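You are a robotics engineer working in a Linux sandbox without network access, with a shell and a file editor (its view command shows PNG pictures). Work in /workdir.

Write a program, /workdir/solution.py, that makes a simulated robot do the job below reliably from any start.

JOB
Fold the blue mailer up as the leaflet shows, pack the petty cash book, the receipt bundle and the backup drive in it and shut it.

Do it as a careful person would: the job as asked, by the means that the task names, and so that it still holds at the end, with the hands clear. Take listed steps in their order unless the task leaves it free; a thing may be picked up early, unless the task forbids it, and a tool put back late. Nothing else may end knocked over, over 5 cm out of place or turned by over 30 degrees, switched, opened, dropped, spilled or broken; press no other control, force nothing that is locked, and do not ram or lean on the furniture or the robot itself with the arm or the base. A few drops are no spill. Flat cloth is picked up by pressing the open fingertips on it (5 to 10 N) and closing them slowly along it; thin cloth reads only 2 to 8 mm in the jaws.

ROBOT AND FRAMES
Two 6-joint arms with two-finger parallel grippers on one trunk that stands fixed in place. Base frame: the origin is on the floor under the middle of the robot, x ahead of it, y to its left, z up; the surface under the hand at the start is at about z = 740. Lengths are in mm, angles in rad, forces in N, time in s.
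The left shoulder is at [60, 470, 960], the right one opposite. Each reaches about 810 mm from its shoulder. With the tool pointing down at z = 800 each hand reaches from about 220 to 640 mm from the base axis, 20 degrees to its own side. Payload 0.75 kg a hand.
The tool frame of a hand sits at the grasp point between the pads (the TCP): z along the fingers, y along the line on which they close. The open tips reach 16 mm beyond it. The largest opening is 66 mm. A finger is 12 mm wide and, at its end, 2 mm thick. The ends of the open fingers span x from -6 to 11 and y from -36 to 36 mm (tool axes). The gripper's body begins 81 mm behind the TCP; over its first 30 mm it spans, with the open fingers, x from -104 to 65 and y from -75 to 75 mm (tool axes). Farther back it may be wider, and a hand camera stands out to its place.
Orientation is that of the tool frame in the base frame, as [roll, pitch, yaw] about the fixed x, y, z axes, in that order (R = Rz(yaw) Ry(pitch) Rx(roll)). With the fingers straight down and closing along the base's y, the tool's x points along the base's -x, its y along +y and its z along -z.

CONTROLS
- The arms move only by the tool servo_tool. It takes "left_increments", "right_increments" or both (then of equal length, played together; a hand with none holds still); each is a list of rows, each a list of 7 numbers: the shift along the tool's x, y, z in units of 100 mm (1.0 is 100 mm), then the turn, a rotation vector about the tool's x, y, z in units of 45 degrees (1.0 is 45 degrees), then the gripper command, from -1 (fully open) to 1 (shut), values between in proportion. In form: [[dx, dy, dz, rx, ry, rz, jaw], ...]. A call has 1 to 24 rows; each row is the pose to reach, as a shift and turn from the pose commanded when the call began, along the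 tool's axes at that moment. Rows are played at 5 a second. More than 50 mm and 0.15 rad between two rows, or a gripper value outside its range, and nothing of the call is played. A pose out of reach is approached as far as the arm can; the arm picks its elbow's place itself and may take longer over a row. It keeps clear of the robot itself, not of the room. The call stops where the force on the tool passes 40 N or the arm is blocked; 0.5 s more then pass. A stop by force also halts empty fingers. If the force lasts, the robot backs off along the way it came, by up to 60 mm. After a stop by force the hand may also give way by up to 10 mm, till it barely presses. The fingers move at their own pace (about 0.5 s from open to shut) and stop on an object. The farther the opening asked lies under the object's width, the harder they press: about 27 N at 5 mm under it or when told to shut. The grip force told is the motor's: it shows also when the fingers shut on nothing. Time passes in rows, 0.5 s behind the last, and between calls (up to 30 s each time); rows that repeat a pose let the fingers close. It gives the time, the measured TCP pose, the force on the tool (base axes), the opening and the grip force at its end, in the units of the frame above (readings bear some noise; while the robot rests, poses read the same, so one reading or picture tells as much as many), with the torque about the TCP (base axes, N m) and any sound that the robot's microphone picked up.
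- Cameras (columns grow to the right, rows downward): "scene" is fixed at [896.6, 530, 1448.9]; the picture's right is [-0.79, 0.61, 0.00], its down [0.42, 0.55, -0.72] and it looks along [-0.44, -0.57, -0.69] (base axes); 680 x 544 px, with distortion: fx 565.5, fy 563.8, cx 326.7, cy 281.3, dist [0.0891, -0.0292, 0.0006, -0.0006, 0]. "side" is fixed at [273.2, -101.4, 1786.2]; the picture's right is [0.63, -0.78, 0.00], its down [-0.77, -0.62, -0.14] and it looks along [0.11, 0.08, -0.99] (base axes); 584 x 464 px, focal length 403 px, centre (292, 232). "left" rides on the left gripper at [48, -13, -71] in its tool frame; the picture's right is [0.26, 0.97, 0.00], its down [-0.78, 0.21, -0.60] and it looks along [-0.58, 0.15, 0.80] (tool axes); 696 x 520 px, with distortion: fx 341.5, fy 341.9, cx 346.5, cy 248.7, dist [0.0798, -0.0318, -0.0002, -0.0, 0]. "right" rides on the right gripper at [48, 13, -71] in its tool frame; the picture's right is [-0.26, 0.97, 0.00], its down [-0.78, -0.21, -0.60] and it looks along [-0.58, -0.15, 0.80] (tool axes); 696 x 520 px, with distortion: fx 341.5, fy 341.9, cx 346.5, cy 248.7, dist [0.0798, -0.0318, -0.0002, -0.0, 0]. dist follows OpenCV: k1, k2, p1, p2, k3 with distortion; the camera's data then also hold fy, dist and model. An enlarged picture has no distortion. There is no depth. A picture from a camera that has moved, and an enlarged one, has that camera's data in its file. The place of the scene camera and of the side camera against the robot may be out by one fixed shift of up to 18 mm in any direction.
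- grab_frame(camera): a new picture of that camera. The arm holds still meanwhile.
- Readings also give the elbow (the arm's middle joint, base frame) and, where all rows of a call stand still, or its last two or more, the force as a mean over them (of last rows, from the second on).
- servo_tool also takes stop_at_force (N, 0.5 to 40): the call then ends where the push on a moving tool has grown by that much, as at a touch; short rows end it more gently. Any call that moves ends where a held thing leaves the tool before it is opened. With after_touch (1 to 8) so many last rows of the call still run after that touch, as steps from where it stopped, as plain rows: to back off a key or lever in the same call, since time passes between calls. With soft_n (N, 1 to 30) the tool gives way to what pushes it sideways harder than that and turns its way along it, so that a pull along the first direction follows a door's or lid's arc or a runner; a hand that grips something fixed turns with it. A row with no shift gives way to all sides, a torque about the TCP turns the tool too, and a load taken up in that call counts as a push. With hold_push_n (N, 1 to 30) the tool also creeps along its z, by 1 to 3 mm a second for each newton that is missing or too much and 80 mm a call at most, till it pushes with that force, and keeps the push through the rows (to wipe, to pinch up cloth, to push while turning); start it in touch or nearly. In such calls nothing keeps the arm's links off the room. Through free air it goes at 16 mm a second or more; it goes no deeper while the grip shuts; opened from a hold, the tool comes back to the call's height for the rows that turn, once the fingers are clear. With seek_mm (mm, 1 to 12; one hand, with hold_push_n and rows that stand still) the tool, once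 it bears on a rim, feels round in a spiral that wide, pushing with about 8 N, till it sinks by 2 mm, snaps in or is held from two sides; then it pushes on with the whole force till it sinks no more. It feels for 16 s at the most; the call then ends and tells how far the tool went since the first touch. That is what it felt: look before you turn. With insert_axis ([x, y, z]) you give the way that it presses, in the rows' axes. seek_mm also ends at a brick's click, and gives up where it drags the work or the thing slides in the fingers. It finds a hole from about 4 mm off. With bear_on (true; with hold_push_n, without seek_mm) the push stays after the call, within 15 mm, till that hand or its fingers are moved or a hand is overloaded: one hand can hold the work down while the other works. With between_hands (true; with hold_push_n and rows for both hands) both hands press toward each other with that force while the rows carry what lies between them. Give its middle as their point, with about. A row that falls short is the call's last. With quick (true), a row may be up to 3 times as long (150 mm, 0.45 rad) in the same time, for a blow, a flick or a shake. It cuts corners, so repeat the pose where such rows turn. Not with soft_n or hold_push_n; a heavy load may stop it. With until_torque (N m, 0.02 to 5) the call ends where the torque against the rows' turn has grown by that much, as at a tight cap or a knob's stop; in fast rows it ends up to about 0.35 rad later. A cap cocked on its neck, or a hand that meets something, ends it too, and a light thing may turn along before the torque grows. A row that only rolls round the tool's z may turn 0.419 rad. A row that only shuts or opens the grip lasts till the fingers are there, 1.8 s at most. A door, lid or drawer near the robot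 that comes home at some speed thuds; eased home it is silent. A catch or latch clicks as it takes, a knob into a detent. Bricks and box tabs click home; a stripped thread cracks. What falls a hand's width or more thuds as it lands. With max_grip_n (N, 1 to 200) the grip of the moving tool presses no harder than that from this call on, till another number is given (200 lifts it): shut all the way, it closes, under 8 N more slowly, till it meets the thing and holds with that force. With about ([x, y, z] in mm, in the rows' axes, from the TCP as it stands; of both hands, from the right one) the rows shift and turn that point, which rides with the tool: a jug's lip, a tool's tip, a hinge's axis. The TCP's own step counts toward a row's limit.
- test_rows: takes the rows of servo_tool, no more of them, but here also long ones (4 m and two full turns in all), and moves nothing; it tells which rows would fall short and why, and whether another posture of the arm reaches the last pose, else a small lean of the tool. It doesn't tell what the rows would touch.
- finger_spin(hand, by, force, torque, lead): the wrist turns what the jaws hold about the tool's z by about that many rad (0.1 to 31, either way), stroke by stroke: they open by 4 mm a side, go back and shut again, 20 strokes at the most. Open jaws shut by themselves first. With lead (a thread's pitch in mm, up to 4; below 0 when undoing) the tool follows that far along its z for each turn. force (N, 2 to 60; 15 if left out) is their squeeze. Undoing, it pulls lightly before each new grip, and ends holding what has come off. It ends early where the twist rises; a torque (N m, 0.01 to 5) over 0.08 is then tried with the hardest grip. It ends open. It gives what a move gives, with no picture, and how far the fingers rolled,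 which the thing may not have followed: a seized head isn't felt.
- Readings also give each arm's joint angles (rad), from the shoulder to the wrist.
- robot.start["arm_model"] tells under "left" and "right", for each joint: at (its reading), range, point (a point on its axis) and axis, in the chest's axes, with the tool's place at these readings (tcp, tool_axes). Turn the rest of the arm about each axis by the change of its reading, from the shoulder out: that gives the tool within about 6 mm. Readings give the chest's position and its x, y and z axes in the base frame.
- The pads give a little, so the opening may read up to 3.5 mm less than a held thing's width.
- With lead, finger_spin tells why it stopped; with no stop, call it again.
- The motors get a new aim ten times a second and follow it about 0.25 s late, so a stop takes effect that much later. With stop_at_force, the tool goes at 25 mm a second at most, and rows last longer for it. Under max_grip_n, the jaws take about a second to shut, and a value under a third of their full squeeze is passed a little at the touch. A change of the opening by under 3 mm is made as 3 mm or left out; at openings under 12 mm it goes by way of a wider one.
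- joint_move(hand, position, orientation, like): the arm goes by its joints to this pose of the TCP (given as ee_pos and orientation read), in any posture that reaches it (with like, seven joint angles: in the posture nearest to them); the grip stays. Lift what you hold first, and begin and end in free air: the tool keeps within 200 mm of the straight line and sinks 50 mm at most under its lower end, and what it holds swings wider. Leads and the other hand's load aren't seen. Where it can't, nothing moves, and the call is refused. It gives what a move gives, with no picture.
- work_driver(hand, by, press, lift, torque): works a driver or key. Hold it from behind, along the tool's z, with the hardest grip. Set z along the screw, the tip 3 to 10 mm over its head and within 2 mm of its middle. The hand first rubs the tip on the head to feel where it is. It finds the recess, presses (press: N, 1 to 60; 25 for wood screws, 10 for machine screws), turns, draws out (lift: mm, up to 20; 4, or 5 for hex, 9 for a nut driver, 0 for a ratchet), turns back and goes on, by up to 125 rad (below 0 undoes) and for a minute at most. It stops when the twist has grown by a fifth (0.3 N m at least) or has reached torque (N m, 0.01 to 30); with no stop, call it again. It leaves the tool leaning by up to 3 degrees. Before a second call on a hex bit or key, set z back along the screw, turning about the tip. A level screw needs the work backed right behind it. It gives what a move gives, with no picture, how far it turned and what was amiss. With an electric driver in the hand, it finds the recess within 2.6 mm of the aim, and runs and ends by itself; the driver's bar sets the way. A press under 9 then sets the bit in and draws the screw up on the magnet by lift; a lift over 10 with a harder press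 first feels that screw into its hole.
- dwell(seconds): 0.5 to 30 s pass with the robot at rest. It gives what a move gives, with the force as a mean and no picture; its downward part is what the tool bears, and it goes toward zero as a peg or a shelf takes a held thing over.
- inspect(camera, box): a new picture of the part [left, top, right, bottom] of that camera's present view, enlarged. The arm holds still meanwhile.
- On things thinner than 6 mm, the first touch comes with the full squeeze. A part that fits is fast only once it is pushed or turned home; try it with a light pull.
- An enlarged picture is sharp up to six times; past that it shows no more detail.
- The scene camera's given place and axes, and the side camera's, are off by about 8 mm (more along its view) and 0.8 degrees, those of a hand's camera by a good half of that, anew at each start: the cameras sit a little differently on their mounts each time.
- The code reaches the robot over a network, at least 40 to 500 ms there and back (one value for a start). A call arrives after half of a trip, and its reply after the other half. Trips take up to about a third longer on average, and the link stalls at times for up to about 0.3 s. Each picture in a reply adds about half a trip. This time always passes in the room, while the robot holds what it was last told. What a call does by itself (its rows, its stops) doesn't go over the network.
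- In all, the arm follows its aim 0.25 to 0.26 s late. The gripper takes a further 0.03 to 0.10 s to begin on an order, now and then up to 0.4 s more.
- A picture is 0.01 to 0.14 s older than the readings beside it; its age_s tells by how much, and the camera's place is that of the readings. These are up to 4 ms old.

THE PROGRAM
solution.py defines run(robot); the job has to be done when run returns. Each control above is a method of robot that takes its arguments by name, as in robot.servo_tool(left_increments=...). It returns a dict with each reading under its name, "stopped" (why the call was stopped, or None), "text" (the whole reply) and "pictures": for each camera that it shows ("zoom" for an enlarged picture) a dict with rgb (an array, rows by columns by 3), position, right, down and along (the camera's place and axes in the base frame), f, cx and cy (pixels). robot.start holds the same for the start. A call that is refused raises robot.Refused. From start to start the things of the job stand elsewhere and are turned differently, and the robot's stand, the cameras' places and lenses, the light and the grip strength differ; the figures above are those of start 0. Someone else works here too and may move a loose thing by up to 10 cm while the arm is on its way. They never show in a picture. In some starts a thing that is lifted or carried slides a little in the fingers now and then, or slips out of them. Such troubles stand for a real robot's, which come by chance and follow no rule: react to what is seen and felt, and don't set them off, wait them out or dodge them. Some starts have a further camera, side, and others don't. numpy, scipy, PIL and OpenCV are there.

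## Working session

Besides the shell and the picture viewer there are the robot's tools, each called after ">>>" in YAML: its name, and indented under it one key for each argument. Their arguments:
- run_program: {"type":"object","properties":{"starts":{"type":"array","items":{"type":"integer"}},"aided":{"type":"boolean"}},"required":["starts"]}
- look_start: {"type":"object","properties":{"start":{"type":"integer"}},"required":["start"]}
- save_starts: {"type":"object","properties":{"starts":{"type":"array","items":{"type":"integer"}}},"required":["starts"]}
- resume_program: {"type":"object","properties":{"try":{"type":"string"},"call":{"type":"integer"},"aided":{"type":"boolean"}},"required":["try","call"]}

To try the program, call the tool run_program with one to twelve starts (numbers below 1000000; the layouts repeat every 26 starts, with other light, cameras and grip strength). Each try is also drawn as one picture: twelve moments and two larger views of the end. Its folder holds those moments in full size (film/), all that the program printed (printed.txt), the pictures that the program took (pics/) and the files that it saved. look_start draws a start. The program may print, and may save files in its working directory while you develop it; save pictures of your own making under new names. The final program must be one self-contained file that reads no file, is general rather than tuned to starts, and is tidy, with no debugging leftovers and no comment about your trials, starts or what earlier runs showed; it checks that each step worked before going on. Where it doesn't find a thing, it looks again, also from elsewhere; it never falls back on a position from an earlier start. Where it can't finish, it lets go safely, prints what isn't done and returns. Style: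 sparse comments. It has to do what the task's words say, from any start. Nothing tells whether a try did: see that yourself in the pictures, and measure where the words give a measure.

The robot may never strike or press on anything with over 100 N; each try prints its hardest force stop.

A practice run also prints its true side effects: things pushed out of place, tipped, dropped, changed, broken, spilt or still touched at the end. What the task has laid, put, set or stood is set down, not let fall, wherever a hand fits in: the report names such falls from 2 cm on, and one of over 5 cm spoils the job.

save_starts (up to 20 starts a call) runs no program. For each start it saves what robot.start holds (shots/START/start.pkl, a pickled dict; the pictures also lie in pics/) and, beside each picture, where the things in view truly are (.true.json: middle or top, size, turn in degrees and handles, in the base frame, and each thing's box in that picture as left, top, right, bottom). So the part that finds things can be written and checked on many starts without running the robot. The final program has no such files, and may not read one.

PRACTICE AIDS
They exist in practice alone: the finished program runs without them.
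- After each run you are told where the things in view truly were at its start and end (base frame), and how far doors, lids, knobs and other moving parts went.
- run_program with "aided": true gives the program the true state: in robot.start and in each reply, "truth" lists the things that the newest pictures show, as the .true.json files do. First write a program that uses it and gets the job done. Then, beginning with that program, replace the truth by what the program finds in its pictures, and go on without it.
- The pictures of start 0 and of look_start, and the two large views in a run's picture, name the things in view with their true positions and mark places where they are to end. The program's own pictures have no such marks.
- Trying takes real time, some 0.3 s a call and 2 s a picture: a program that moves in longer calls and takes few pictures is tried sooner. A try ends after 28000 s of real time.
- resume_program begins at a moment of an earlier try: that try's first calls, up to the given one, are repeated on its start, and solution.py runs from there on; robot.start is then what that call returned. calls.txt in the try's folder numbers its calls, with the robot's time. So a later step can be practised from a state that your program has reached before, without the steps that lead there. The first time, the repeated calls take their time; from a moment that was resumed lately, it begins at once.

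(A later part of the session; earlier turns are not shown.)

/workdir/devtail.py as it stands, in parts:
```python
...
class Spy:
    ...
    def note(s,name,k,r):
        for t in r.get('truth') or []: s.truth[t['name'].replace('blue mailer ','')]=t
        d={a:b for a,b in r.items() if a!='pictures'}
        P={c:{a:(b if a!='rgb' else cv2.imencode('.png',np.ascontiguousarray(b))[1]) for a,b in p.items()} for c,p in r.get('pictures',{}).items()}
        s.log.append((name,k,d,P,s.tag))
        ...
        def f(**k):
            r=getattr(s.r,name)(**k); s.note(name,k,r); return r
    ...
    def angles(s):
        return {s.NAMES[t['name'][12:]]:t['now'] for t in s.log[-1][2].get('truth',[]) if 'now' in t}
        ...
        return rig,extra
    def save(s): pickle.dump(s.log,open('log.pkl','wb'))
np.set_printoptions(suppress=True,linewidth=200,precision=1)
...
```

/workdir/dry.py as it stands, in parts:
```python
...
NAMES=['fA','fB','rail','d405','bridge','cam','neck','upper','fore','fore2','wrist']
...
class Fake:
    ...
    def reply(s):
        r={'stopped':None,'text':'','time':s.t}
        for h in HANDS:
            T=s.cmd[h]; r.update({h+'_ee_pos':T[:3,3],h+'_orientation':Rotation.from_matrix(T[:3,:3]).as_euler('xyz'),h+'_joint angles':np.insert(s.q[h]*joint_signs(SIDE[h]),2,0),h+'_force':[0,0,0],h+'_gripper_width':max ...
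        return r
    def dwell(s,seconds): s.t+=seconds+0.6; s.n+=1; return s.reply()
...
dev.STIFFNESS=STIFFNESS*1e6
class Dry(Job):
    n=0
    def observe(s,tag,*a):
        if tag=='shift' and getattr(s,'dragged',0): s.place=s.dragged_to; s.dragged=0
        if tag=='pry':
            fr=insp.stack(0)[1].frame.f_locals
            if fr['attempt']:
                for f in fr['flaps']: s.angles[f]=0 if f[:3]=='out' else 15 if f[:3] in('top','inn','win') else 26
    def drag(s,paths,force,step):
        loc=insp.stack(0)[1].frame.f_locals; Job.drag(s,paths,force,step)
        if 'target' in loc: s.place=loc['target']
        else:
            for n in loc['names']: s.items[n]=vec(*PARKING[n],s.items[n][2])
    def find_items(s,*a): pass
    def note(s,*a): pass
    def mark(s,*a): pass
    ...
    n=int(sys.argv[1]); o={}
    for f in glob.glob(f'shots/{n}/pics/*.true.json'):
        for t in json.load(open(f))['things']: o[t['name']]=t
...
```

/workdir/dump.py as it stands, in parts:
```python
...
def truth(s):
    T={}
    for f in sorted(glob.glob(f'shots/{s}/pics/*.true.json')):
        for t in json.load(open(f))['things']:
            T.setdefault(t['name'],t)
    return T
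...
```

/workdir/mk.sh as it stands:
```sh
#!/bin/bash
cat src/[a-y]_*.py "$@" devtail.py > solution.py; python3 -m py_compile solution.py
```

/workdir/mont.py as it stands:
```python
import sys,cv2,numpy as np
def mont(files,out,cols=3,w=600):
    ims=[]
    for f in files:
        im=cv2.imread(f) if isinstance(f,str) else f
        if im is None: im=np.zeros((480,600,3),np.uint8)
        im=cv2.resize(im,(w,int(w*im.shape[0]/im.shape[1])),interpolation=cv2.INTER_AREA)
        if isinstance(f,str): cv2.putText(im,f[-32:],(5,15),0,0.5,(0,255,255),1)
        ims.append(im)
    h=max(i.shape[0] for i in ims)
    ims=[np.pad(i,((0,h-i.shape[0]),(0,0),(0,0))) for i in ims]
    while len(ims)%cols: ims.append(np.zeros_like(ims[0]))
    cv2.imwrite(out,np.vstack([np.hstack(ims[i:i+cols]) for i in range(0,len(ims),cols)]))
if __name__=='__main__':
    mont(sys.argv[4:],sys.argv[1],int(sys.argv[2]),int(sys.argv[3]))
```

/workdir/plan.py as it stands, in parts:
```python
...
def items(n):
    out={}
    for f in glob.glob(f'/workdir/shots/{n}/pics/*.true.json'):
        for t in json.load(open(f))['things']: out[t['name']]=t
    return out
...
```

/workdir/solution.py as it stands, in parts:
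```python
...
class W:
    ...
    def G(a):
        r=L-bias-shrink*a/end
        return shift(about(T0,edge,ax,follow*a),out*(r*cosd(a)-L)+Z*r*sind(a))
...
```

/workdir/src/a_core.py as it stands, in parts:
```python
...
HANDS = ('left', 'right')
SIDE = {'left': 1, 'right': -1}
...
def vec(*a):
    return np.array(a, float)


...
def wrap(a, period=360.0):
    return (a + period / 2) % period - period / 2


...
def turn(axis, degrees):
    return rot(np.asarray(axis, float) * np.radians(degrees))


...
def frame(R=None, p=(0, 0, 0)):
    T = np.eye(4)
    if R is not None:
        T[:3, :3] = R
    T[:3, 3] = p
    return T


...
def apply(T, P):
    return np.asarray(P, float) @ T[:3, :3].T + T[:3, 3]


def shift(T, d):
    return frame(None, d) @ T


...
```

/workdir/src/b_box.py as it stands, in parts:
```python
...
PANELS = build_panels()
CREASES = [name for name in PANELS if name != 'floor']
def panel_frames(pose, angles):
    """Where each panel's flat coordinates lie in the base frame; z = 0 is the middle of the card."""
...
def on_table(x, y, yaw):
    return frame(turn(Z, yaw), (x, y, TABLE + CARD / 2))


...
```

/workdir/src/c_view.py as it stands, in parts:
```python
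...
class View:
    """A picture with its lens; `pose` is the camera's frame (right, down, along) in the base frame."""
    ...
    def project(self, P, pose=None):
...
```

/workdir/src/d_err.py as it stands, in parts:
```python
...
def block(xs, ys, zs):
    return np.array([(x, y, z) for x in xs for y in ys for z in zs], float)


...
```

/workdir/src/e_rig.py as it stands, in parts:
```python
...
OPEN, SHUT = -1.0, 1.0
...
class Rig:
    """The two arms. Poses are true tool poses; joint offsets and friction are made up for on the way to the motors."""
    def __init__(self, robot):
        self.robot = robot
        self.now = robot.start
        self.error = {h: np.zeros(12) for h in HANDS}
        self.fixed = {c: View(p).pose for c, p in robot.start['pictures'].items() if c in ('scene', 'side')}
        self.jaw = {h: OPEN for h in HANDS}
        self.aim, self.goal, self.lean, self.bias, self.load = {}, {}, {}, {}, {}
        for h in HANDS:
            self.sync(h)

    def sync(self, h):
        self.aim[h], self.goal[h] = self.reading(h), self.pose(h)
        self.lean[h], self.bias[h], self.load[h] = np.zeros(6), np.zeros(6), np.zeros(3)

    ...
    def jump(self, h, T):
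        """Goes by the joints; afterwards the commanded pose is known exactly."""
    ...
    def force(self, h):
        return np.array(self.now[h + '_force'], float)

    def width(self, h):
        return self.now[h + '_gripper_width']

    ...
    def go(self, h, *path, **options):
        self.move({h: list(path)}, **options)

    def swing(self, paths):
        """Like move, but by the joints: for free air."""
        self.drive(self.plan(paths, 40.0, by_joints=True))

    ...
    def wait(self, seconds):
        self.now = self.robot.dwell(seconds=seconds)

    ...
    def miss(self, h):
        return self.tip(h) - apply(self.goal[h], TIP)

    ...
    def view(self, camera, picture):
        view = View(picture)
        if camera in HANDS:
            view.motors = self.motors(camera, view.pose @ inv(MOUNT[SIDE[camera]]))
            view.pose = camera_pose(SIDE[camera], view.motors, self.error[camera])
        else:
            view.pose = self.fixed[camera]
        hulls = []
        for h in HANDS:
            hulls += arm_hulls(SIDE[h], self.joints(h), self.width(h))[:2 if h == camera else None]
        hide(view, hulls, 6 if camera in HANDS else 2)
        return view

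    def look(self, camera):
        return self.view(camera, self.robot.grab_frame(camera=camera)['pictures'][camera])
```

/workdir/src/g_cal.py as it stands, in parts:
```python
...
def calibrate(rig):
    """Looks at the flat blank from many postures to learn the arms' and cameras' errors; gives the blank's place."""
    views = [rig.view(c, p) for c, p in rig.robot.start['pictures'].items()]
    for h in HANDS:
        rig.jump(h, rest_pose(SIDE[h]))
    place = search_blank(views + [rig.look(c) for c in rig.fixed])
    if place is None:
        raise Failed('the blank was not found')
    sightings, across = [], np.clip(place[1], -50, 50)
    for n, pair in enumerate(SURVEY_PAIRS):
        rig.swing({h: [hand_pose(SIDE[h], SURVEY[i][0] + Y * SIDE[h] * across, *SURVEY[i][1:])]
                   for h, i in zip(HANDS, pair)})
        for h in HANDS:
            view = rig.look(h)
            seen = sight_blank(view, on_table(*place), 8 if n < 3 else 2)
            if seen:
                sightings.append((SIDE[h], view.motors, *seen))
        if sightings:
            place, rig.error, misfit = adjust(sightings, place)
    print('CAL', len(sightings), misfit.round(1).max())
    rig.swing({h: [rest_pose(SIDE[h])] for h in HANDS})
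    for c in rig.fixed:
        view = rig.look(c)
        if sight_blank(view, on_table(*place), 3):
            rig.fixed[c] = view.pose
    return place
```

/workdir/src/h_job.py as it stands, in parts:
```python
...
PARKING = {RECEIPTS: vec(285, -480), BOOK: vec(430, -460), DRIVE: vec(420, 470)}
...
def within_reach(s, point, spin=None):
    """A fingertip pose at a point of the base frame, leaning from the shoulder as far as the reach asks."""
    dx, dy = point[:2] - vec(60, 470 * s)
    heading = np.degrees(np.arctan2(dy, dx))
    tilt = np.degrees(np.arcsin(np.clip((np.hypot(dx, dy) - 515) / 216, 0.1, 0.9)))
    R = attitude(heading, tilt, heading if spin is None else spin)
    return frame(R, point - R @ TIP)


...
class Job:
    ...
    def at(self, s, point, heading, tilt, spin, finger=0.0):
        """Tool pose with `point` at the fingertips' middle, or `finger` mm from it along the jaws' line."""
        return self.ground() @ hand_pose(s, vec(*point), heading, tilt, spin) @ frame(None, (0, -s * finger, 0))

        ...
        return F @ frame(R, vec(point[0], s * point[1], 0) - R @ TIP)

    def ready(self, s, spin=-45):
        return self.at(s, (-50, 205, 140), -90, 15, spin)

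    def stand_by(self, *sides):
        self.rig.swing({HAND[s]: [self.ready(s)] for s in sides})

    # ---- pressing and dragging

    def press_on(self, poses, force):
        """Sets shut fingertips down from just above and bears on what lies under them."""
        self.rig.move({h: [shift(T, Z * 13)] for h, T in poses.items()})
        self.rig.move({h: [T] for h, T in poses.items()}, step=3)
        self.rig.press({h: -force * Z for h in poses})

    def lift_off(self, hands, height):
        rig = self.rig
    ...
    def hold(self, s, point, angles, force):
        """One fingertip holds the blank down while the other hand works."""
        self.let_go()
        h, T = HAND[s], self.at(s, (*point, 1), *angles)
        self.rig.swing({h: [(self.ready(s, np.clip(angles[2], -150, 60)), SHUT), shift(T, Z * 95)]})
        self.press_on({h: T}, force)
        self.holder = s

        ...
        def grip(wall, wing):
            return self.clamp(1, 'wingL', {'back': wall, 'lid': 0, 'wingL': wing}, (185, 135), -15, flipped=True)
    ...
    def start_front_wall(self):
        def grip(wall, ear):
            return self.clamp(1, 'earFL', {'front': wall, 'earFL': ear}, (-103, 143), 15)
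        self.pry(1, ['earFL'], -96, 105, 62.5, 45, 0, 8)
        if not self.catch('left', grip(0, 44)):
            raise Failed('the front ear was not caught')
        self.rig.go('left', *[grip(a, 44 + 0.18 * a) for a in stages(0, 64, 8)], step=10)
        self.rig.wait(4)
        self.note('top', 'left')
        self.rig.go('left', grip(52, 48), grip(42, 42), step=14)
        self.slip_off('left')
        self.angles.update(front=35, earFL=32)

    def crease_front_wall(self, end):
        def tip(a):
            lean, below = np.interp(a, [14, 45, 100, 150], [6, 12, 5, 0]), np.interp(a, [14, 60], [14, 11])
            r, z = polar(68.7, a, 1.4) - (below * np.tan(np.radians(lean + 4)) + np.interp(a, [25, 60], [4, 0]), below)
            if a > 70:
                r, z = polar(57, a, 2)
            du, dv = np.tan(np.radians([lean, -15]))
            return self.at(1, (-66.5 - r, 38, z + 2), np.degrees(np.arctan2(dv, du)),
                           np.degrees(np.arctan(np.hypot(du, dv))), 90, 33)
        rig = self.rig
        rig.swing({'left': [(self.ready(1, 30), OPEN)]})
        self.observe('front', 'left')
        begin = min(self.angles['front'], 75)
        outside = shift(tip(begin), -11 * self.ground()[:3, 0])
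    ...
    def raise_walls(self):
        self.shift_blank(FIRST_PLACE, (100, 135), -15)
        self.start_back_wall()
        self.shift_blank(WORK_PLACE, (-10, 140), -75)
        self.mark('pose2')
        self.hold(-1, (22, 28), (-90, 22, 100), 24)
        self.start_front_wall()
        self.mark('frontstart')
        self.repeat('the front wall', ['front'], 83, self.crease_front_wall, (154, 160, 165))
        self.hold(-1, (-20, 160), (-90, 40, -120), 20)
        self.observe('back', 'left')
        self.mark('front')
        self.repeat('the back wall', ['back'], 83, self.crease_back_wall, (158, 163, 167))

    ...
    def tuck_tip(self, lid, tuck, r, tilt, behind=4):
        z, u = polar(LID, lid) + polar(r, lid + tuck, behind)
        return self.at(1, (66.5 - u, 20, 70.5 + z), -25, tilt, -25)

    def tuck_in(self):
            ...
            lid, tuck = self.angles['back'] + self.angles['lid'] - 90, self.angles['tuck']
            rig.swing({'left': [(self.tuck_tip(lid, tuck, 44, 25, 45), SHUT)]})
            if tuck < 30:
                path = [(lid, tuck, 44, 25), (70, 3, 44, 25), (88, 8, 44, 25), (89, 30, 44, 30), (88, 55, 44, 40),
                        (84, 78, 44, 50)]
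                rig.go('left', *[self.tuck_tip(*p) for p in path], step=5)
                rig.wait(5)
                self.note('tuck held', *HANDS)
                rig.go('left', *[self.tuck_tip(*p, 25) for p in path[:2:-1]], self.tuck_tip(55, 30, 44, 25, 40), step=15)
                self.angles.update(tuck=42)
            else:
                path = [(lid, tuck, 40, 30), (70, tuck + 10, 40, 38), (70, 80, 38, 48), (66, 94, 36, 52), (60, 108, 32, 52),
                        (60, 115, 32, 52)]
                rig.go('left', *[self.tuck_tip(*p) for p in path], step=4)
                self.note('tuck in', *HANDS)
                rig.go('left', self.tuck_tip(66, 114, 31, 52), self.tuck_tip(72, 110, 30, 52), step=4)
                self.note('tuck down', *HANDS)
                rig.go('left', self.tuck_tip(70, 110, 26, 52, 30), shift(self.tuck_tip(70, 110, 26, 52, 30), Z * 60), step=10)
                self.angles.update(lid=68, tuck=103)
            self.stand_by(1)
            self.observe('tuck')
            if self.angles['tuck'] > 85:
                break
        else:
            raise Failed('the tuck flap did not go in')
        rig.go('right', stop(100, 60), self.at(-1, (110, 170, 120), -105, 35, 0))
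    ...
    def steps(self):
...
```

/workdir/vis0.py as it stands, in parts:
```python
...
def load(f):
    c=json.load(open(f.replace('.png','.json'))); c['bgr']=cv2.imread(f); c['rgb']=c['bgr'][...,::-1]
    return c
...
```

```bash
cd /workdir && python3 - <<'E'
p='src/h_job.py'; s=open(p).read()
s=s.replace("self.hold(-1, (22, 28), (-90, 22, 100), 24)","self.hold(-1, (24, 40), (-90, 22, 100), 24)")
s=s.replace("""        self.angles.update(front=35, earFL=32)
""","""        self.angles.update(front=35, earFL=32)

    def flatten_ear(self):
        def tip(a, above=3):
            F = panel_frames(frame(None, Z * 2.1), {**self.angles, 'earFL': a})['earFL']
            return self.at(1, apply(F, (-104, 153, above)), -90, 12, -20)
        rig = self.rig
        rig.swing({'left': [(shift(tip(40), Z * 70), SHUT)]})
        self.observe('ear')
        rig.go('left', tip(self.angles['earFL'], 14), tip(-12), step=8)
        rig.wait(4)
        self.note('flat', 'left')
        rig.go('left', shift(tip(10), Z * 70), step=20)
        self.angles.update(earFL=5)
""")
s=s.replace("""        self.mark('frontstart')
""","""        self.mark('frontstart')
        if self.variant & 1:
            self.flatten_ear()
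""")
s=s.replace("return self.at(1, (66.5 - u, 20, 70.5 + z), -25, tilt, -25)","return self.at(1, (66.5 - u, 20, 70.5 + z), -40, tilt, -40)")
s=s.replace("*[self.tuck_tip(*p, 25) for p in path[:2:-1]]","*[self.tuck_tip(*p[:3], 38, 14) for p in path[:2:-1]]")
s=s.replace("self.tuck_tip(70, 110, 26, 52, 30), shift(self.tuck_tip(70, 110, 26, 52, 30), Z * 60)","self.tuck_tip(70, 110, 26, 48, 18), shift(self.tuck_tip(70, 110, 26, 35, 25), Z * 60)")
open(p,'w').write(s)

p='src/e_rig.py'; s=open(p).read()
s=s.replace("""        self.fixed = {c: View(p).pose for c, p in robot.start['pictures'].items() if c in ('scene', 'side')}
""","""        self.fixed = {c: View(p) for c, p in robot.start['pictures'].items() if c in ('scene', 'side')}
""")
s=s.replace("""            view.pose = self.fixed[camera]
""","""            view.pose = self.fixed[camera].pose
""")
s+='''
    def zoom(self, camera, points):
        """An enlarged picture of the points from a fixed camera."""
        whole = self.fixed[camera]
        px = whole.project(points)
        half = whole.size * min(np.max(np.ptp(px, axis=0) / whole.size), 1) / 2
        middle = np.clip((px.min(0) + px.max(0)) / 2, half, whole.size - half)
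        box = np.r_[middle - half, middle + half].round().astype(int).tolist()
        return self.view(camera, self.robot.inspect(camera=camera, box=box)['pictures']['zoom'])
'''
open(p,'w').write(s)
p='src/g_cal.py'; s=open(p).read()
s=s.replace("rig.fixed[c] = view.pose","rig.fixed[c] = view")
open(p,'w').write(s)

p='src/h_job.py'; s=open(p).read()
s=s.replace("""    # ---- pressing and dragging
""","""    def views(self):
        frames = panel_frames(on_table(*self.place), self.angles)
        points = np.vstack([apply(frames[name], np.pad(p[3], ((0, 0), (0, 1)))) for name, p in PANELS.items()])
        points = np.vstack([points + d for d in block((-25, 25), (-25, 25), (0, 25))])
        return [self.rig.zoom(c, points) for c in self.rig.fixed] + [self.rig.look(h) for h in HANDS]

    # ---- pressing and dragging
""")
open(p,'w').write(s)

p='devtail.py'; s=open(p).read()
s=s.replace("cv2.imencode('.png',np.ascontiguousarray(b))[1]","cv2.imencode('.jpg',np.ascontiguousarray(b),[cv2.IMWRITE_JPEG_QUALITY,98,cv2.IMWRITE_JPEG_SAMPLING_FACTOR,cv2.IMWRITE_JPEG_SAMPLING_FACTOR_444])[1]")
s=s.replace("""        for t in r.get('truth') or []: s.truth[t['name'].replace('blue mailer ','')]=t""","""        for t in r.get('truth') or []: s.truth[t['name'].replace('blue mailer ','')]={**t,'n':len(s.log)+s.base}""")
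s=s.replace("""    def save(s): pickle.dump(s.log,open('log.pkl','wb'))""","""    def save(s): pickle.dump(s.log,open('log.pkl','wb')); pickle.dump(s.obs,open('obs.pkl','wb'))
    obs=[]""")
open(p,'w').write(s)
E
cat > devjob.py <<'E'


import json, traceback, time
LOCALS=json.load(open('/workdir/locals.json'))
class DevJob(Job):
    variant=0; gauge=np.zeros(3); age=0
    def fresh(s,since):
        return {k:t for k,t in s.rig.robot.truth.items() if t['n']>=since}
    def true_state(s,since):
        spy=s.rig.robot; tr=s.fresh(since); ang=dict(s.angles); ang.update({spy.NAMES[k]:t['now'] for k,t in tr.items() if 'now' in t})
        b=spy.truth['blue mailer']; p0=vec(*b['centre'][:2],wrap(b['yaw']+90)); A,B=[np.zeros(2)],[p0[:2]]
        F=panel_frames(np.eye(4),ang)
        for k,t in tr.items():
            if k in spy.NAMES and PANELS[spy.NAMES[k]][0]=='floor': A.append(apply(F[spy.NAMES[k]],(*LOCALS[k+':pivot'],0))[:2]); B.append(t['pivot'][:2])
            elif k in spy.NAMES and abs(ang[spy.NAMES[k]])<3 and abs(ang[PANELS[spy.NAMES[k]][0]])<3 and k[-4:] in('wall',' top'): A.append(apply(F[spy.NAMES[k]],(*LOCALS[k+':centre'],0))[:2]); B.append(t['centre'][:2])
        A,B=np.array(A),np.array(B,float)
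        x=least_squares(lambda x:np.r_[(A@turn(Z,x[2])[:2,:2].T+x[:2]-B).ravel(),x[2]-p0[2]],p0).x
        return x,ang,[spy.NAMES[k] for k in tr if k in spy.NAMES]
    def say(s,tag,place,ang,hands=(),known=None):
        rig=s.rig; b=rig.robot.truth['blue mailer']
        o=f"{rig.now['time']:.0f} {tag} [{place[0]:.0f} {place[1]:.0f} {place[2]:.1f}]"+(f" TILT{b['tilt']}" if b.get('tilt') else '')+' '
        last=s.__dict__.setdefault('said',dict.fromkeys(CREASES,0))
        o+=' '.join(f'{k}={v:.0f}' for k,v in ang.items() if abs(v-last[k])>2.5 and k in known); last.update({k:v for k,v in ang.items() if abs(v-last[k])>2.5 and k in known})
        for h in hands: o+=f" |{h[0]} m{rig.miss(h).round().astype(int)} F{rig.force(h).round().astype(int)} w{rig.width(h):.0f}"
        s.log(o)
    def log(s,o):
        with open('trace.txt','a') as f: print(o,file=f)
    def snap(s,tag,hands,kind,views):
        rig=s.rig; spy=rig.robot; n=len(spy.log); spy.tag=tag; views(); spy.tag=''
        place,ang,known=s.true_state(n+spy.base)
        spy.obs.append(dict(kind=kind,tag=tag,calls=(n,len(spy.log)),place=place,angles=ang,known=known,gauge=s.gauge,believed=(s.place.copy(),dict(s.angles)),holder=s.holder,
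            error=dict(rig.error),fixed={c:v.pose for c,v in rig.fixed.items()},goal=dict(rig.goal),truth=s.fresh(n+spy.base),items=dict(s.items)))
        s.say(tag,place,ang,hands,known); return place,ang
    def observe(s,tag,*hands):
        place,s.angles=s.snap(tag,(),'observe',s.views); s.place=place+s.gauge
    def note(s,tag,*hands):
        s.snap('  '+tag,hands,'note',s.views)
    def find_items(s,*hands):
        rig=s.rig
        s.snap('items',(),'items',lambda:[rig.look(c) for c in [*rig.fixed,*HANDS]])
        for k in PARKING:
            t=rig.robot.truth[k]; s.items[k]=vec(*t['centre'][:2],t['yaw']+90)+s.gauge
        s.log('    '+' '.join(f"{k[0]}{rig.robot.truth[k]['centre']} {rig.robot.truth[k]['yaw']+90:.0f} t{rig.robot.truth[k]['tilt']}" for k in PARKING))
    def mark(s,name):
        spy=s.rig.robot; n=len(spy.log)-1+spy.base
        d={k:v for k,v in s.rig.__dict__.items() if k not in('robot','now','fixed')}
        fx={c:{k:(a if k not in('rgb','blue','hidden') else None) for k,a in v.__dict__.items()} for c,v in s.rig.fixed.items()}
        pickle.dump((n,d,fx,{k:v for k,v in s.__dict__.items() if k!='rig'},spy.truth),open(f'ck_{name}.pkl','wb')); s.log(f'MARK {name} call {n}')
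    @classmethod
    def resume(cls,spy,path):
        n,d,fx,j,tr=pickle.load(open('/workdir/runs/'+path,'rb')); spy.base=n; spy.truth={**tr,**spy.truth}
        rig=Rig.__new__(Rig); rig.__dict__.update(d); rig.robot=spy; rig.now=spy.start if 'left_ee_pos' in spy.start else spy.dwell(seconds=0.5); rig.fixed={}
        for c,v in fx.items(): rig.fixed[c]=View.__new__(View); rig.fixed[c].__dict__.update(v)
        job=cls.__new__(cls); job.__dict__.update(j); job.rig=rig; return job
    def begin(s):
        s.place=calibrate(s.rig); s.observe('cal'); cal=s.rig.robot.obs[-1]['believed'][0]; s.gauge=cal-s.place; s.place=cal; s.log(f'gauge {s.gauge} variant {s.variant}'); s.mark('cal')
    def play(s,first=None,last=None,fatal=('clear','walls')):
        on=first is None
        for name,step in s.steps():
            on=on or name==first
            if not on: continue
            s.log('== '+name)
            try: step()
            except Exception as e:
                tb=[f'{f.name}:{f.lineno}' for f in traceback.extract_tb(e.__traceback__)][1:]
                o=f"FAIL {name} t={s.rig.now['time']:.0f} {type(e).__name__} {str(e)[:200]} {' '.join(tb[-5:])}"; s.log(o); print(o)
                s.note('failed',*HANDS)
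                if fatal is True or name in fatal: return
                s.recover()
            s.mark(name)
            if name==last: break
        print('END',s.rig.now['time'],{k:round(v) for k,v in s.angles.items()})
    def recover(s):
        rig=s.rig
        for h in HANDS:
            rig.sync(h)
            try: rig.grip(h,OPEN); rig.go(h,shift(rig.goal[h],Z*80))
            except Failed as e: s.log(f'recover {e}')
        s.holder=None
        for h in HANDS: rig.jump(h,s.ready(SIDE[h]))
        s.observe('recovered')
E
cat > e17.py <<'E'
def experiment(robot):
    job=DevJob(robot); job.variant=int(robot.start['left_ee_pos'][0]*10)%4
    job.begin(); job.play(fatal=('clear','walls','earsL','earsR','rollR','rollL','wings0','lid','tuck'))
E
sed -i 's/^class Dry(Job):/class Dry(Job):\n    variant=1/' dry.py
for s in 0; do python3 dry.py $s walls tuck 2>&1 | cut -c1-250; done
python3 - <<'E'
import pickle
for n in range(20):
    s=pickle.load(open(f'/workdir/shots/{n}/start.pkl','rb')); print(n,int(s['left_ee_pos'][0]*10)%4,end='; ')
E
```

```text
== walls 39 18
111 catch:171 start_back_wall:194 {'l.j5': 4}
113 catch:172 start_back_wall:194 {'l.j5': 7}
115 catch:174 start_back_wall:194 {'l.j5': 8}
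116 catch:175 start_back_wall:194 {'l.j5': 8}
117 catch:176 start_back_wall:194 {'l.j5': 8}
155 drag:89 shift_blank:131 {'l.rail-wingL': -8}
156 lift_off:83 drag:90 {'l.rail-wingL': -8}
157 lift_off:84 drag:90 {'l.rail-wingL': -7}
195 catch:171 start_front_wall:209 {'l.cam-BEAM': 1}
196 catch:172 start_front_wall:209 {'l.cam-BEAM': 1, 'l.wrist-BEAM': -7}
198 catch:174 start_front_wall:209 {'l.wrist-BEAM': -2}
238 crease_front_wall:247 repeat:289 {'HH cam-cam': 17}
247 crease_front_wall:251 repeat:289 {'HH cam-cam': 17}
279 crease_back_wall:262 repeat:289 {'l.d405-wingL': 0, 'l.rail-wingL': -9, 'l.bridge-wingL': 5, 'l.neck-wingL': 8}
291 crease_back_wall:266 repeat:289 {'l.rail-wingL': -8}
== tuck 656 262
659 tuck_in:454 {'r.j1': 4}
661 tuck_in:455 {'r.j1': 5, 'r.cam-lid': 5}
674 tuck_in:463 {'l.rail-tuck': -4, 'l.d405-tuck': -8, 'l.rail-BEAM': -5, 'l.wrist-BEAM': -13, 'l.neck-BEAM': 2}
683 tuck_in:466 {'l.rail-BEAM': -15, 'l.d405-tuck': -9, 'l.wrist-BEAM': -7, 'l.cam-BEAM': -1, 'l.rail-tuck': 7}
697 tuck_in:471 {'l.wrist-BEAM': 2, 'l.rail-tuck': 8}
699 tuck_in:473 {'l.rail-tuck': -3}
702 tuck_in:475 {'l.rail-tuck': 4}
time 708.9500000000003 278
0 0; 1 0; 2 3; 3 0; 4 1; 5 0; 6 2; 7 3; 8 3; 9 3; 10 2; 11 3; 12 3; 13 2; 14 0; 15 2; 16 3; 17 1; 18 0; 19 2; 
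```

```bash
cd /workdir && sed -i 's/70.5 + z), -40, tilt, -40)/70.5 + z), -35, tilt, -25)/; s/self.tuck_tip(\*p\[:3\], 38, 14)/self.tuck_tip(*p[:3], 32, 12)/' src/h_job.py && python3 dry.py 0 tuck | cut -c1-250; for s in 1 2 3 4 5 6 7 8 9 10 11 12 13 14 15 16 17 18 19; do echo "# $s"; python3 dry.py $s clear walls 2>&1 | grep -v 'start_back_wall\|start_front\|crease_\|wingL\|==\|^time'| cut -c1-200; done
```

```text
== tuck 656 262
659 tuck_in:454 {'r.j1': 4}
661 tuck_in:455 {'r.j1': 5, 'r.cam-lid': 5}
674 tuck_in:463 {'l.d405-tuck': -12, 'l.cam-BEAM': -1, 'l.rail-BEAM': 2, 'l.wrist-BEAM': -16, 'l.neck-BEAM': -2}
684 tuck_in:466 {'l.d405-tuck': -21, 'l.wrist-BEAM': -10, 'l.rail-BEAM': 1, 'l.cam-BEAM': -3}
698 tuck_in:471 {'l.wrist-BEAM': -6}
701 tuck_in:473 {'l.rail-tuck': 0}
703 tuck_in:475 {'l.rail-tuck': 6, 'l.wrist-BEAM': 2}
time 710.5500000000002 278
# 1
4 press_on:77 drag:88 {'l.sing': 8}
6 press_on:78 drag:88 {'l.sing': 7}
7 press_on:79 drag:88 {'l.sing': 7}
24 press_on:77 drag:88 {'r.sing': 9}
26 press_on:78 drag:88 {'r.sing': 8}
27 press_on:79 drag:88 {'r.sing': 8}
# 2
# 3
# 4
# 5
# 6
# 7
# 8
# 9
# 10
# 11
# 12
# 13
# 14
# 15
3 drag:87 clear_table:120 {'l.sing': 4}
4 press_on:77 drag:88 {'l.sing': -1}
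6 press_on:78 drag:88 {'l.sing': -3}
7 press_on:79 drag:88 {'l.sing': -3}
13 drag:89 clear_table:120 {'l.sing': 7}
Traceback (most recent call last):
  File "/workdir/dry.py", line 95, in <module>
    step()
    ~~~~^^
  File "/workdir/src/h_job.py", line 120, in clear_table
    self.drag(paths, 4, 12)
    ~~~~~~~~~^^^^^^^^^^^^^^
  File "/workdir/dry.py", line 74, in drag
    loc=insp.stack(0)[1].frame.f_locals; Job.drag(s,paths,force,step)
                                         ~~~~~~~~^^^^^^^^^^^^^^^^^^^^
  File "/workdir/src/h_job.py", line 87, in drag
    self.rig.swing({h: [(shift(path[0], Z * 70), SHUT)] for h, path in paths.items()})
    ~~~~~~~~~~~~~~^^^^^^^^^^^^^^^^^^^^^^^^^^^^^^^^^^^^^^^^^^^^^^^^^^^^^^^^^^^^^^^^^^^^
  File "/workdir/src/e_rig.py", line 150, in swing
    self.drive(self.plan(paths, 40.0, by_joints=True))
               ~~~~~~~~~^^^^^^^^^^^^^^^^^^^^^^^^^^^^^
  File "/workdir/src/e_rig.py", line 96, in plan
    ends[h] = (T, jaw, self.solve(h, T, None if by_joints else state[h][2]))
                       ~~~~~~~~~~^^^^^^^^^^^^^^^^^^^^^^^^^^^^^^^^^^^^^^^^^^
  File "/workdir/src/e_rig.py", line 114, in solve
    raise Failed(f'the {h} arm cannot reach {np.round(T[:3, 3])}')
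dev.Failed: the right arm cannot reach [ 683. -178.  835.]
# 16
3 drag:87 clear_table:120 {'l.sing': 5}
4 press_on:77 drag:88 {'l.sing': 0}
6 press_on:78 drag:88 {'l.sing': -2}
7 press_on:79 drag:88 {'l.sing': -2}
13 drag:89 clear_table:120 {'l.sing': 7}
# 17
# 18
# 19
```

```bash
cd /workdir && cat > tmp/t2.py <<'E'
import sys; sys.path.insert(0,'/workdir')
from dev import *
ims=[]
for n in range(20):
    o={}
    for f in glob.glob(f'shots/{n}/pics/*.true.json'):
        for t in json.load(open(f))['things']: o[t['name']]=t
    im=np.full((400,560,3),255,np.uint8); P=lambda p:(np.c_[280-p[:,1]*0.4,380-(p[:,0]-0)*0.4]).astype(np.int32)
    b=o['blue mailer']
    for pl,c in (((*b['centre'][:2],b['yaw']+90),(255,120,0)),(FIRST_PLACE,(200,200,200)),(WORK_PLACE,(220,220,160))):
        for p in PANELS.values(): cv2.polylines(im,[P(apply(on_table(*pl),np.pad(p[3],((0,0),(0,1)))))],True,c,1)
    for k,t in o.items():
        if 'mailer' in k or 'size' not in t: continue
        c=t.get('centre') or t.get('top'); R=turn(Z,t['yaw'])[:2,:2]; q=np.array([[1,1],[1,-1],[-1,-1],[-1,1]])*np.array(t['size'][:2])/2@R.T+c[:2]
        cv2.polylines(im,[P(q)],True,(0,0,255) if k in PARKING else (0,140,0),1)
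        if k in PARKING:
            here=np.array(c[:2]); via=vec(455,-340) if k==BOOK and here[0]>480 else (here+PARKING[k])/2
            cv2.polylines(im,[P(np.array([here,via,PARKING[k]]))],False,(0,0,0),1); cv2.circle(im,P(PARKING[k][None])[0].tolist(),25,(0,0,0))
        else: cv2.putText(im,k[:8],P(np.array([c[:2]]))[0].tolist(),0,0.35,(0,100,0))
    cv2.putText(im,str(n),(5,20),0,0.7,(0,0,0)); ims.append(im[30:330])
cv2.imwrite('tmp/lay.png',np.vstack([np.hstack(ims[i:i+4]) for i in range(0,20,4)]))
E
python3 tmp/t2.py
```

```text
(no output)
```

View /workdir/tmp/lay.png

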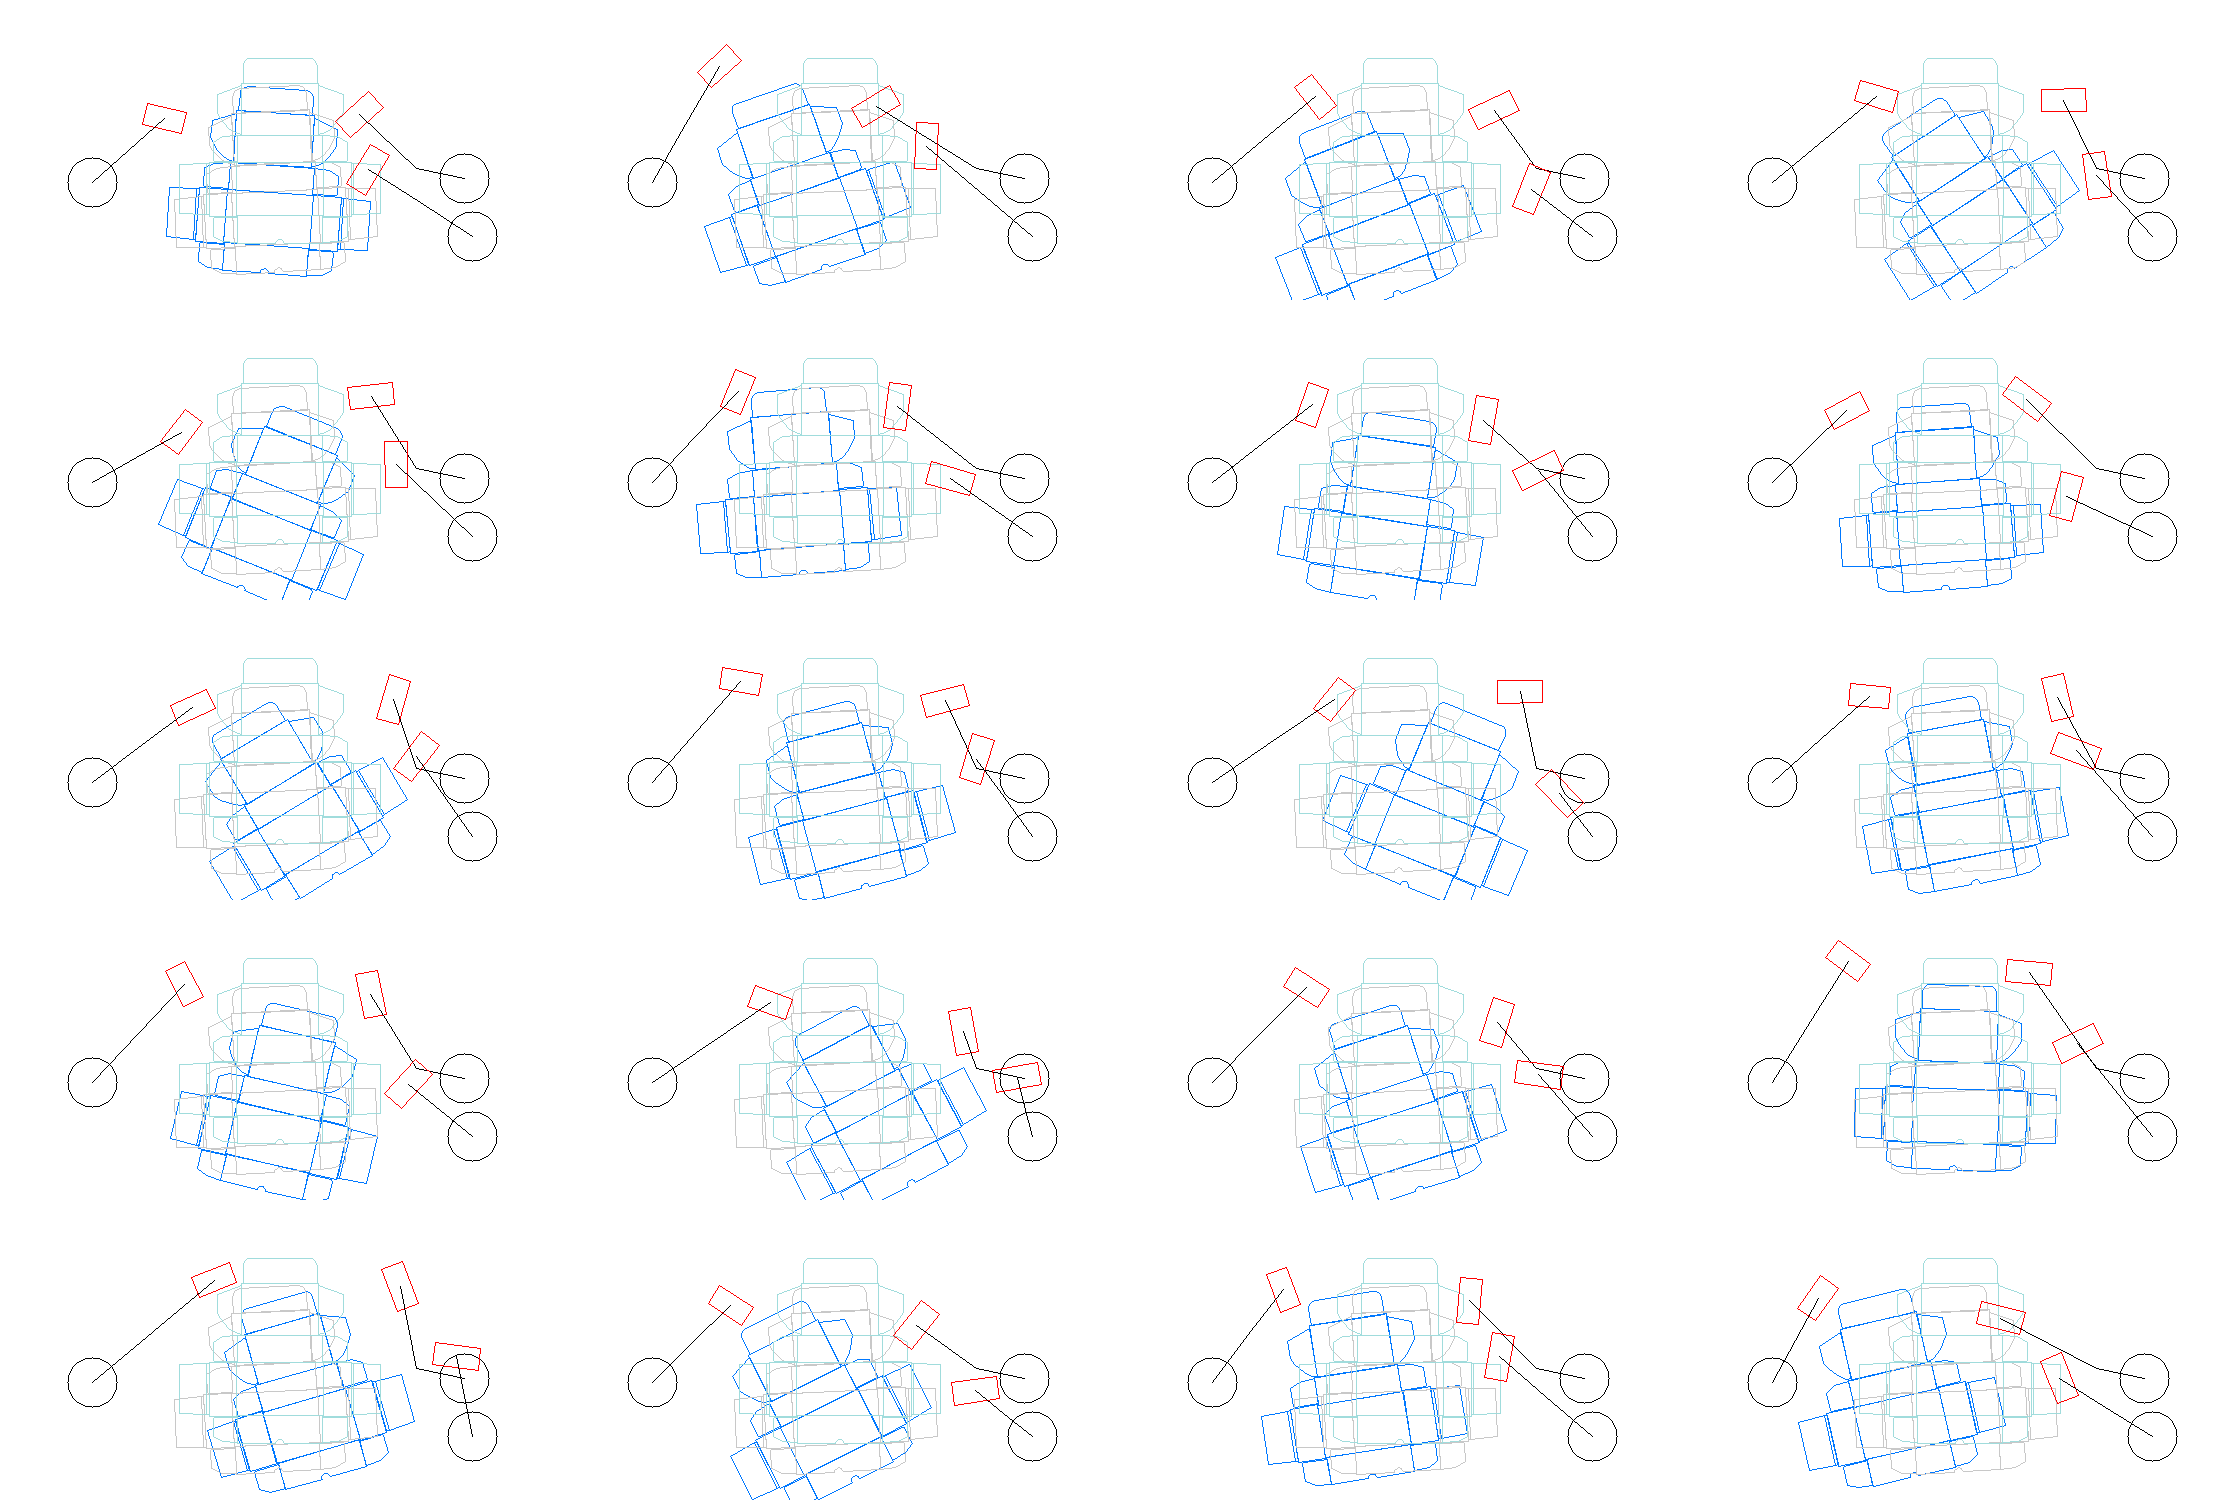

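```bash
cd /workdir && python3 - <<'E'
p='src/h_job.py'; s=open(p).read()
s=s.replace("tilt = np.degrees(np.arcsin(np.clip((np.hypot(dx, dy) - 515) / 216, 0.1, 0.9)))","tilt = np.interp(np.hypot(dx, dy), [525, 620, 700, 750], [6, 23, 40, 55])")
open(p,'w').write(s)
E
for s in 1 10 15 16; do echo "# $s"; python3 dry.py $s clear walls 2>&1 | grep -v 'start_back_wall\|start_front\|crease_\|wingL\|==\|^time'| cut -c1-200; done
./mk.sh devjob.py e17.py && cat > tmp/t3.py <<'E'
# smoke test of the dev subclass with a fake robot that serves start pictures
import sys,os; sys.path.insert(0,'/workdir'); os.makedirs('/workdir/tmp/smoke',exist_ok=True); os.chdir('/workdir/tmp/smoke')
import pickle,json,glob
import dry
src=open('/workdir/solution.py').read(); G={}; exec(compile(src,'solution.py','exec'),G)
st=pickle.load(open('/workdir/shots/15/start.pkl','rb')); tr=json.load(open(glob.glob('/workdir/shots/15/pics/*side.true.json')[0]))['things']
class F(dry.Fake):
    Refused=Exception
    def grab_frame(s,camera): return {**s.reply(),'pictures':{camera:st['pictures'][camera]},'truth':tr}
    def inspect(s,camera,box): print('inspect',box) if s.n<3 else 0; return {**s.reply(),'pictures':{'zoom':st['pictures'][camera]},'truth':tr}
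f=F(); f.on=False; f.start={**f.start,'pictures':st['pictures'],'truth':tr}
G['calibrate']=lambda rig: G['vec'](335,0,-1)
G['run'](f); print(open('trace.txt').read()[-1500:])
spy=G['Spy'](f); j=G['DevJob'].resume(spy,'../tmp/smoke/ck_cal.pkl'); j.observe('x'); j.recover()
E
rm -rf tmp/smoke; python3 tmp/t3.py 2>&1 | tail -30
```

```text
# 1
# 10
# 15
26 press_on:78 drag:88 {'r.j1': 8}
27 press_on:79 drag:88 {'r.j1': 8}
# 16
inspect [133, 216, 448, 468]
inspect [82, 182, 423, 454]
FAIL clear t=85 Failed the things could not be slid aside clear_table:815
0 cal [335 11 -2.2] 
gauge [ -0.4 -10.8   1.2] variant 0
MARK cal call 4
== clear
0 items [335 11 -2.2] 
    r[517.0, -294.0, 748.0] -65 t0 p[694.0, -173.0, 748.0] 265 t0 b[722.0, 280.0, 748.0] 53 t0
21 items [335 11 -2.2] 
    r[517.0, -294.0, 748.0] -65 t0 p[694.0, -173.0, 748.0] 265 t0 b[722.0, 280.0, 748.0] 53 t0
42 items [335 11 -2.2] 
    r[517.0, -294.0, 748.0] -65 t0 p[694.0, -173.0, 748.0] 265 t0 b[722.0, 280.0, 748.0] 53 t0
63 items [335 11 -2.2] 
    r[517.0, -294.0, 748.0] -65 t0 p[694.0, -173.0, 748.0] 265 t0 b[722.0, 280.0, 748.0] 53 t0
FAIL clear t=85 Failed the things could not be slid aside clear_table:815
85   failed [335 11 -2.2]  |l m[ 2 -2 12] F[0 0 0] w2 |r m[ 2  2 12] F[0 0 0] w2
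```

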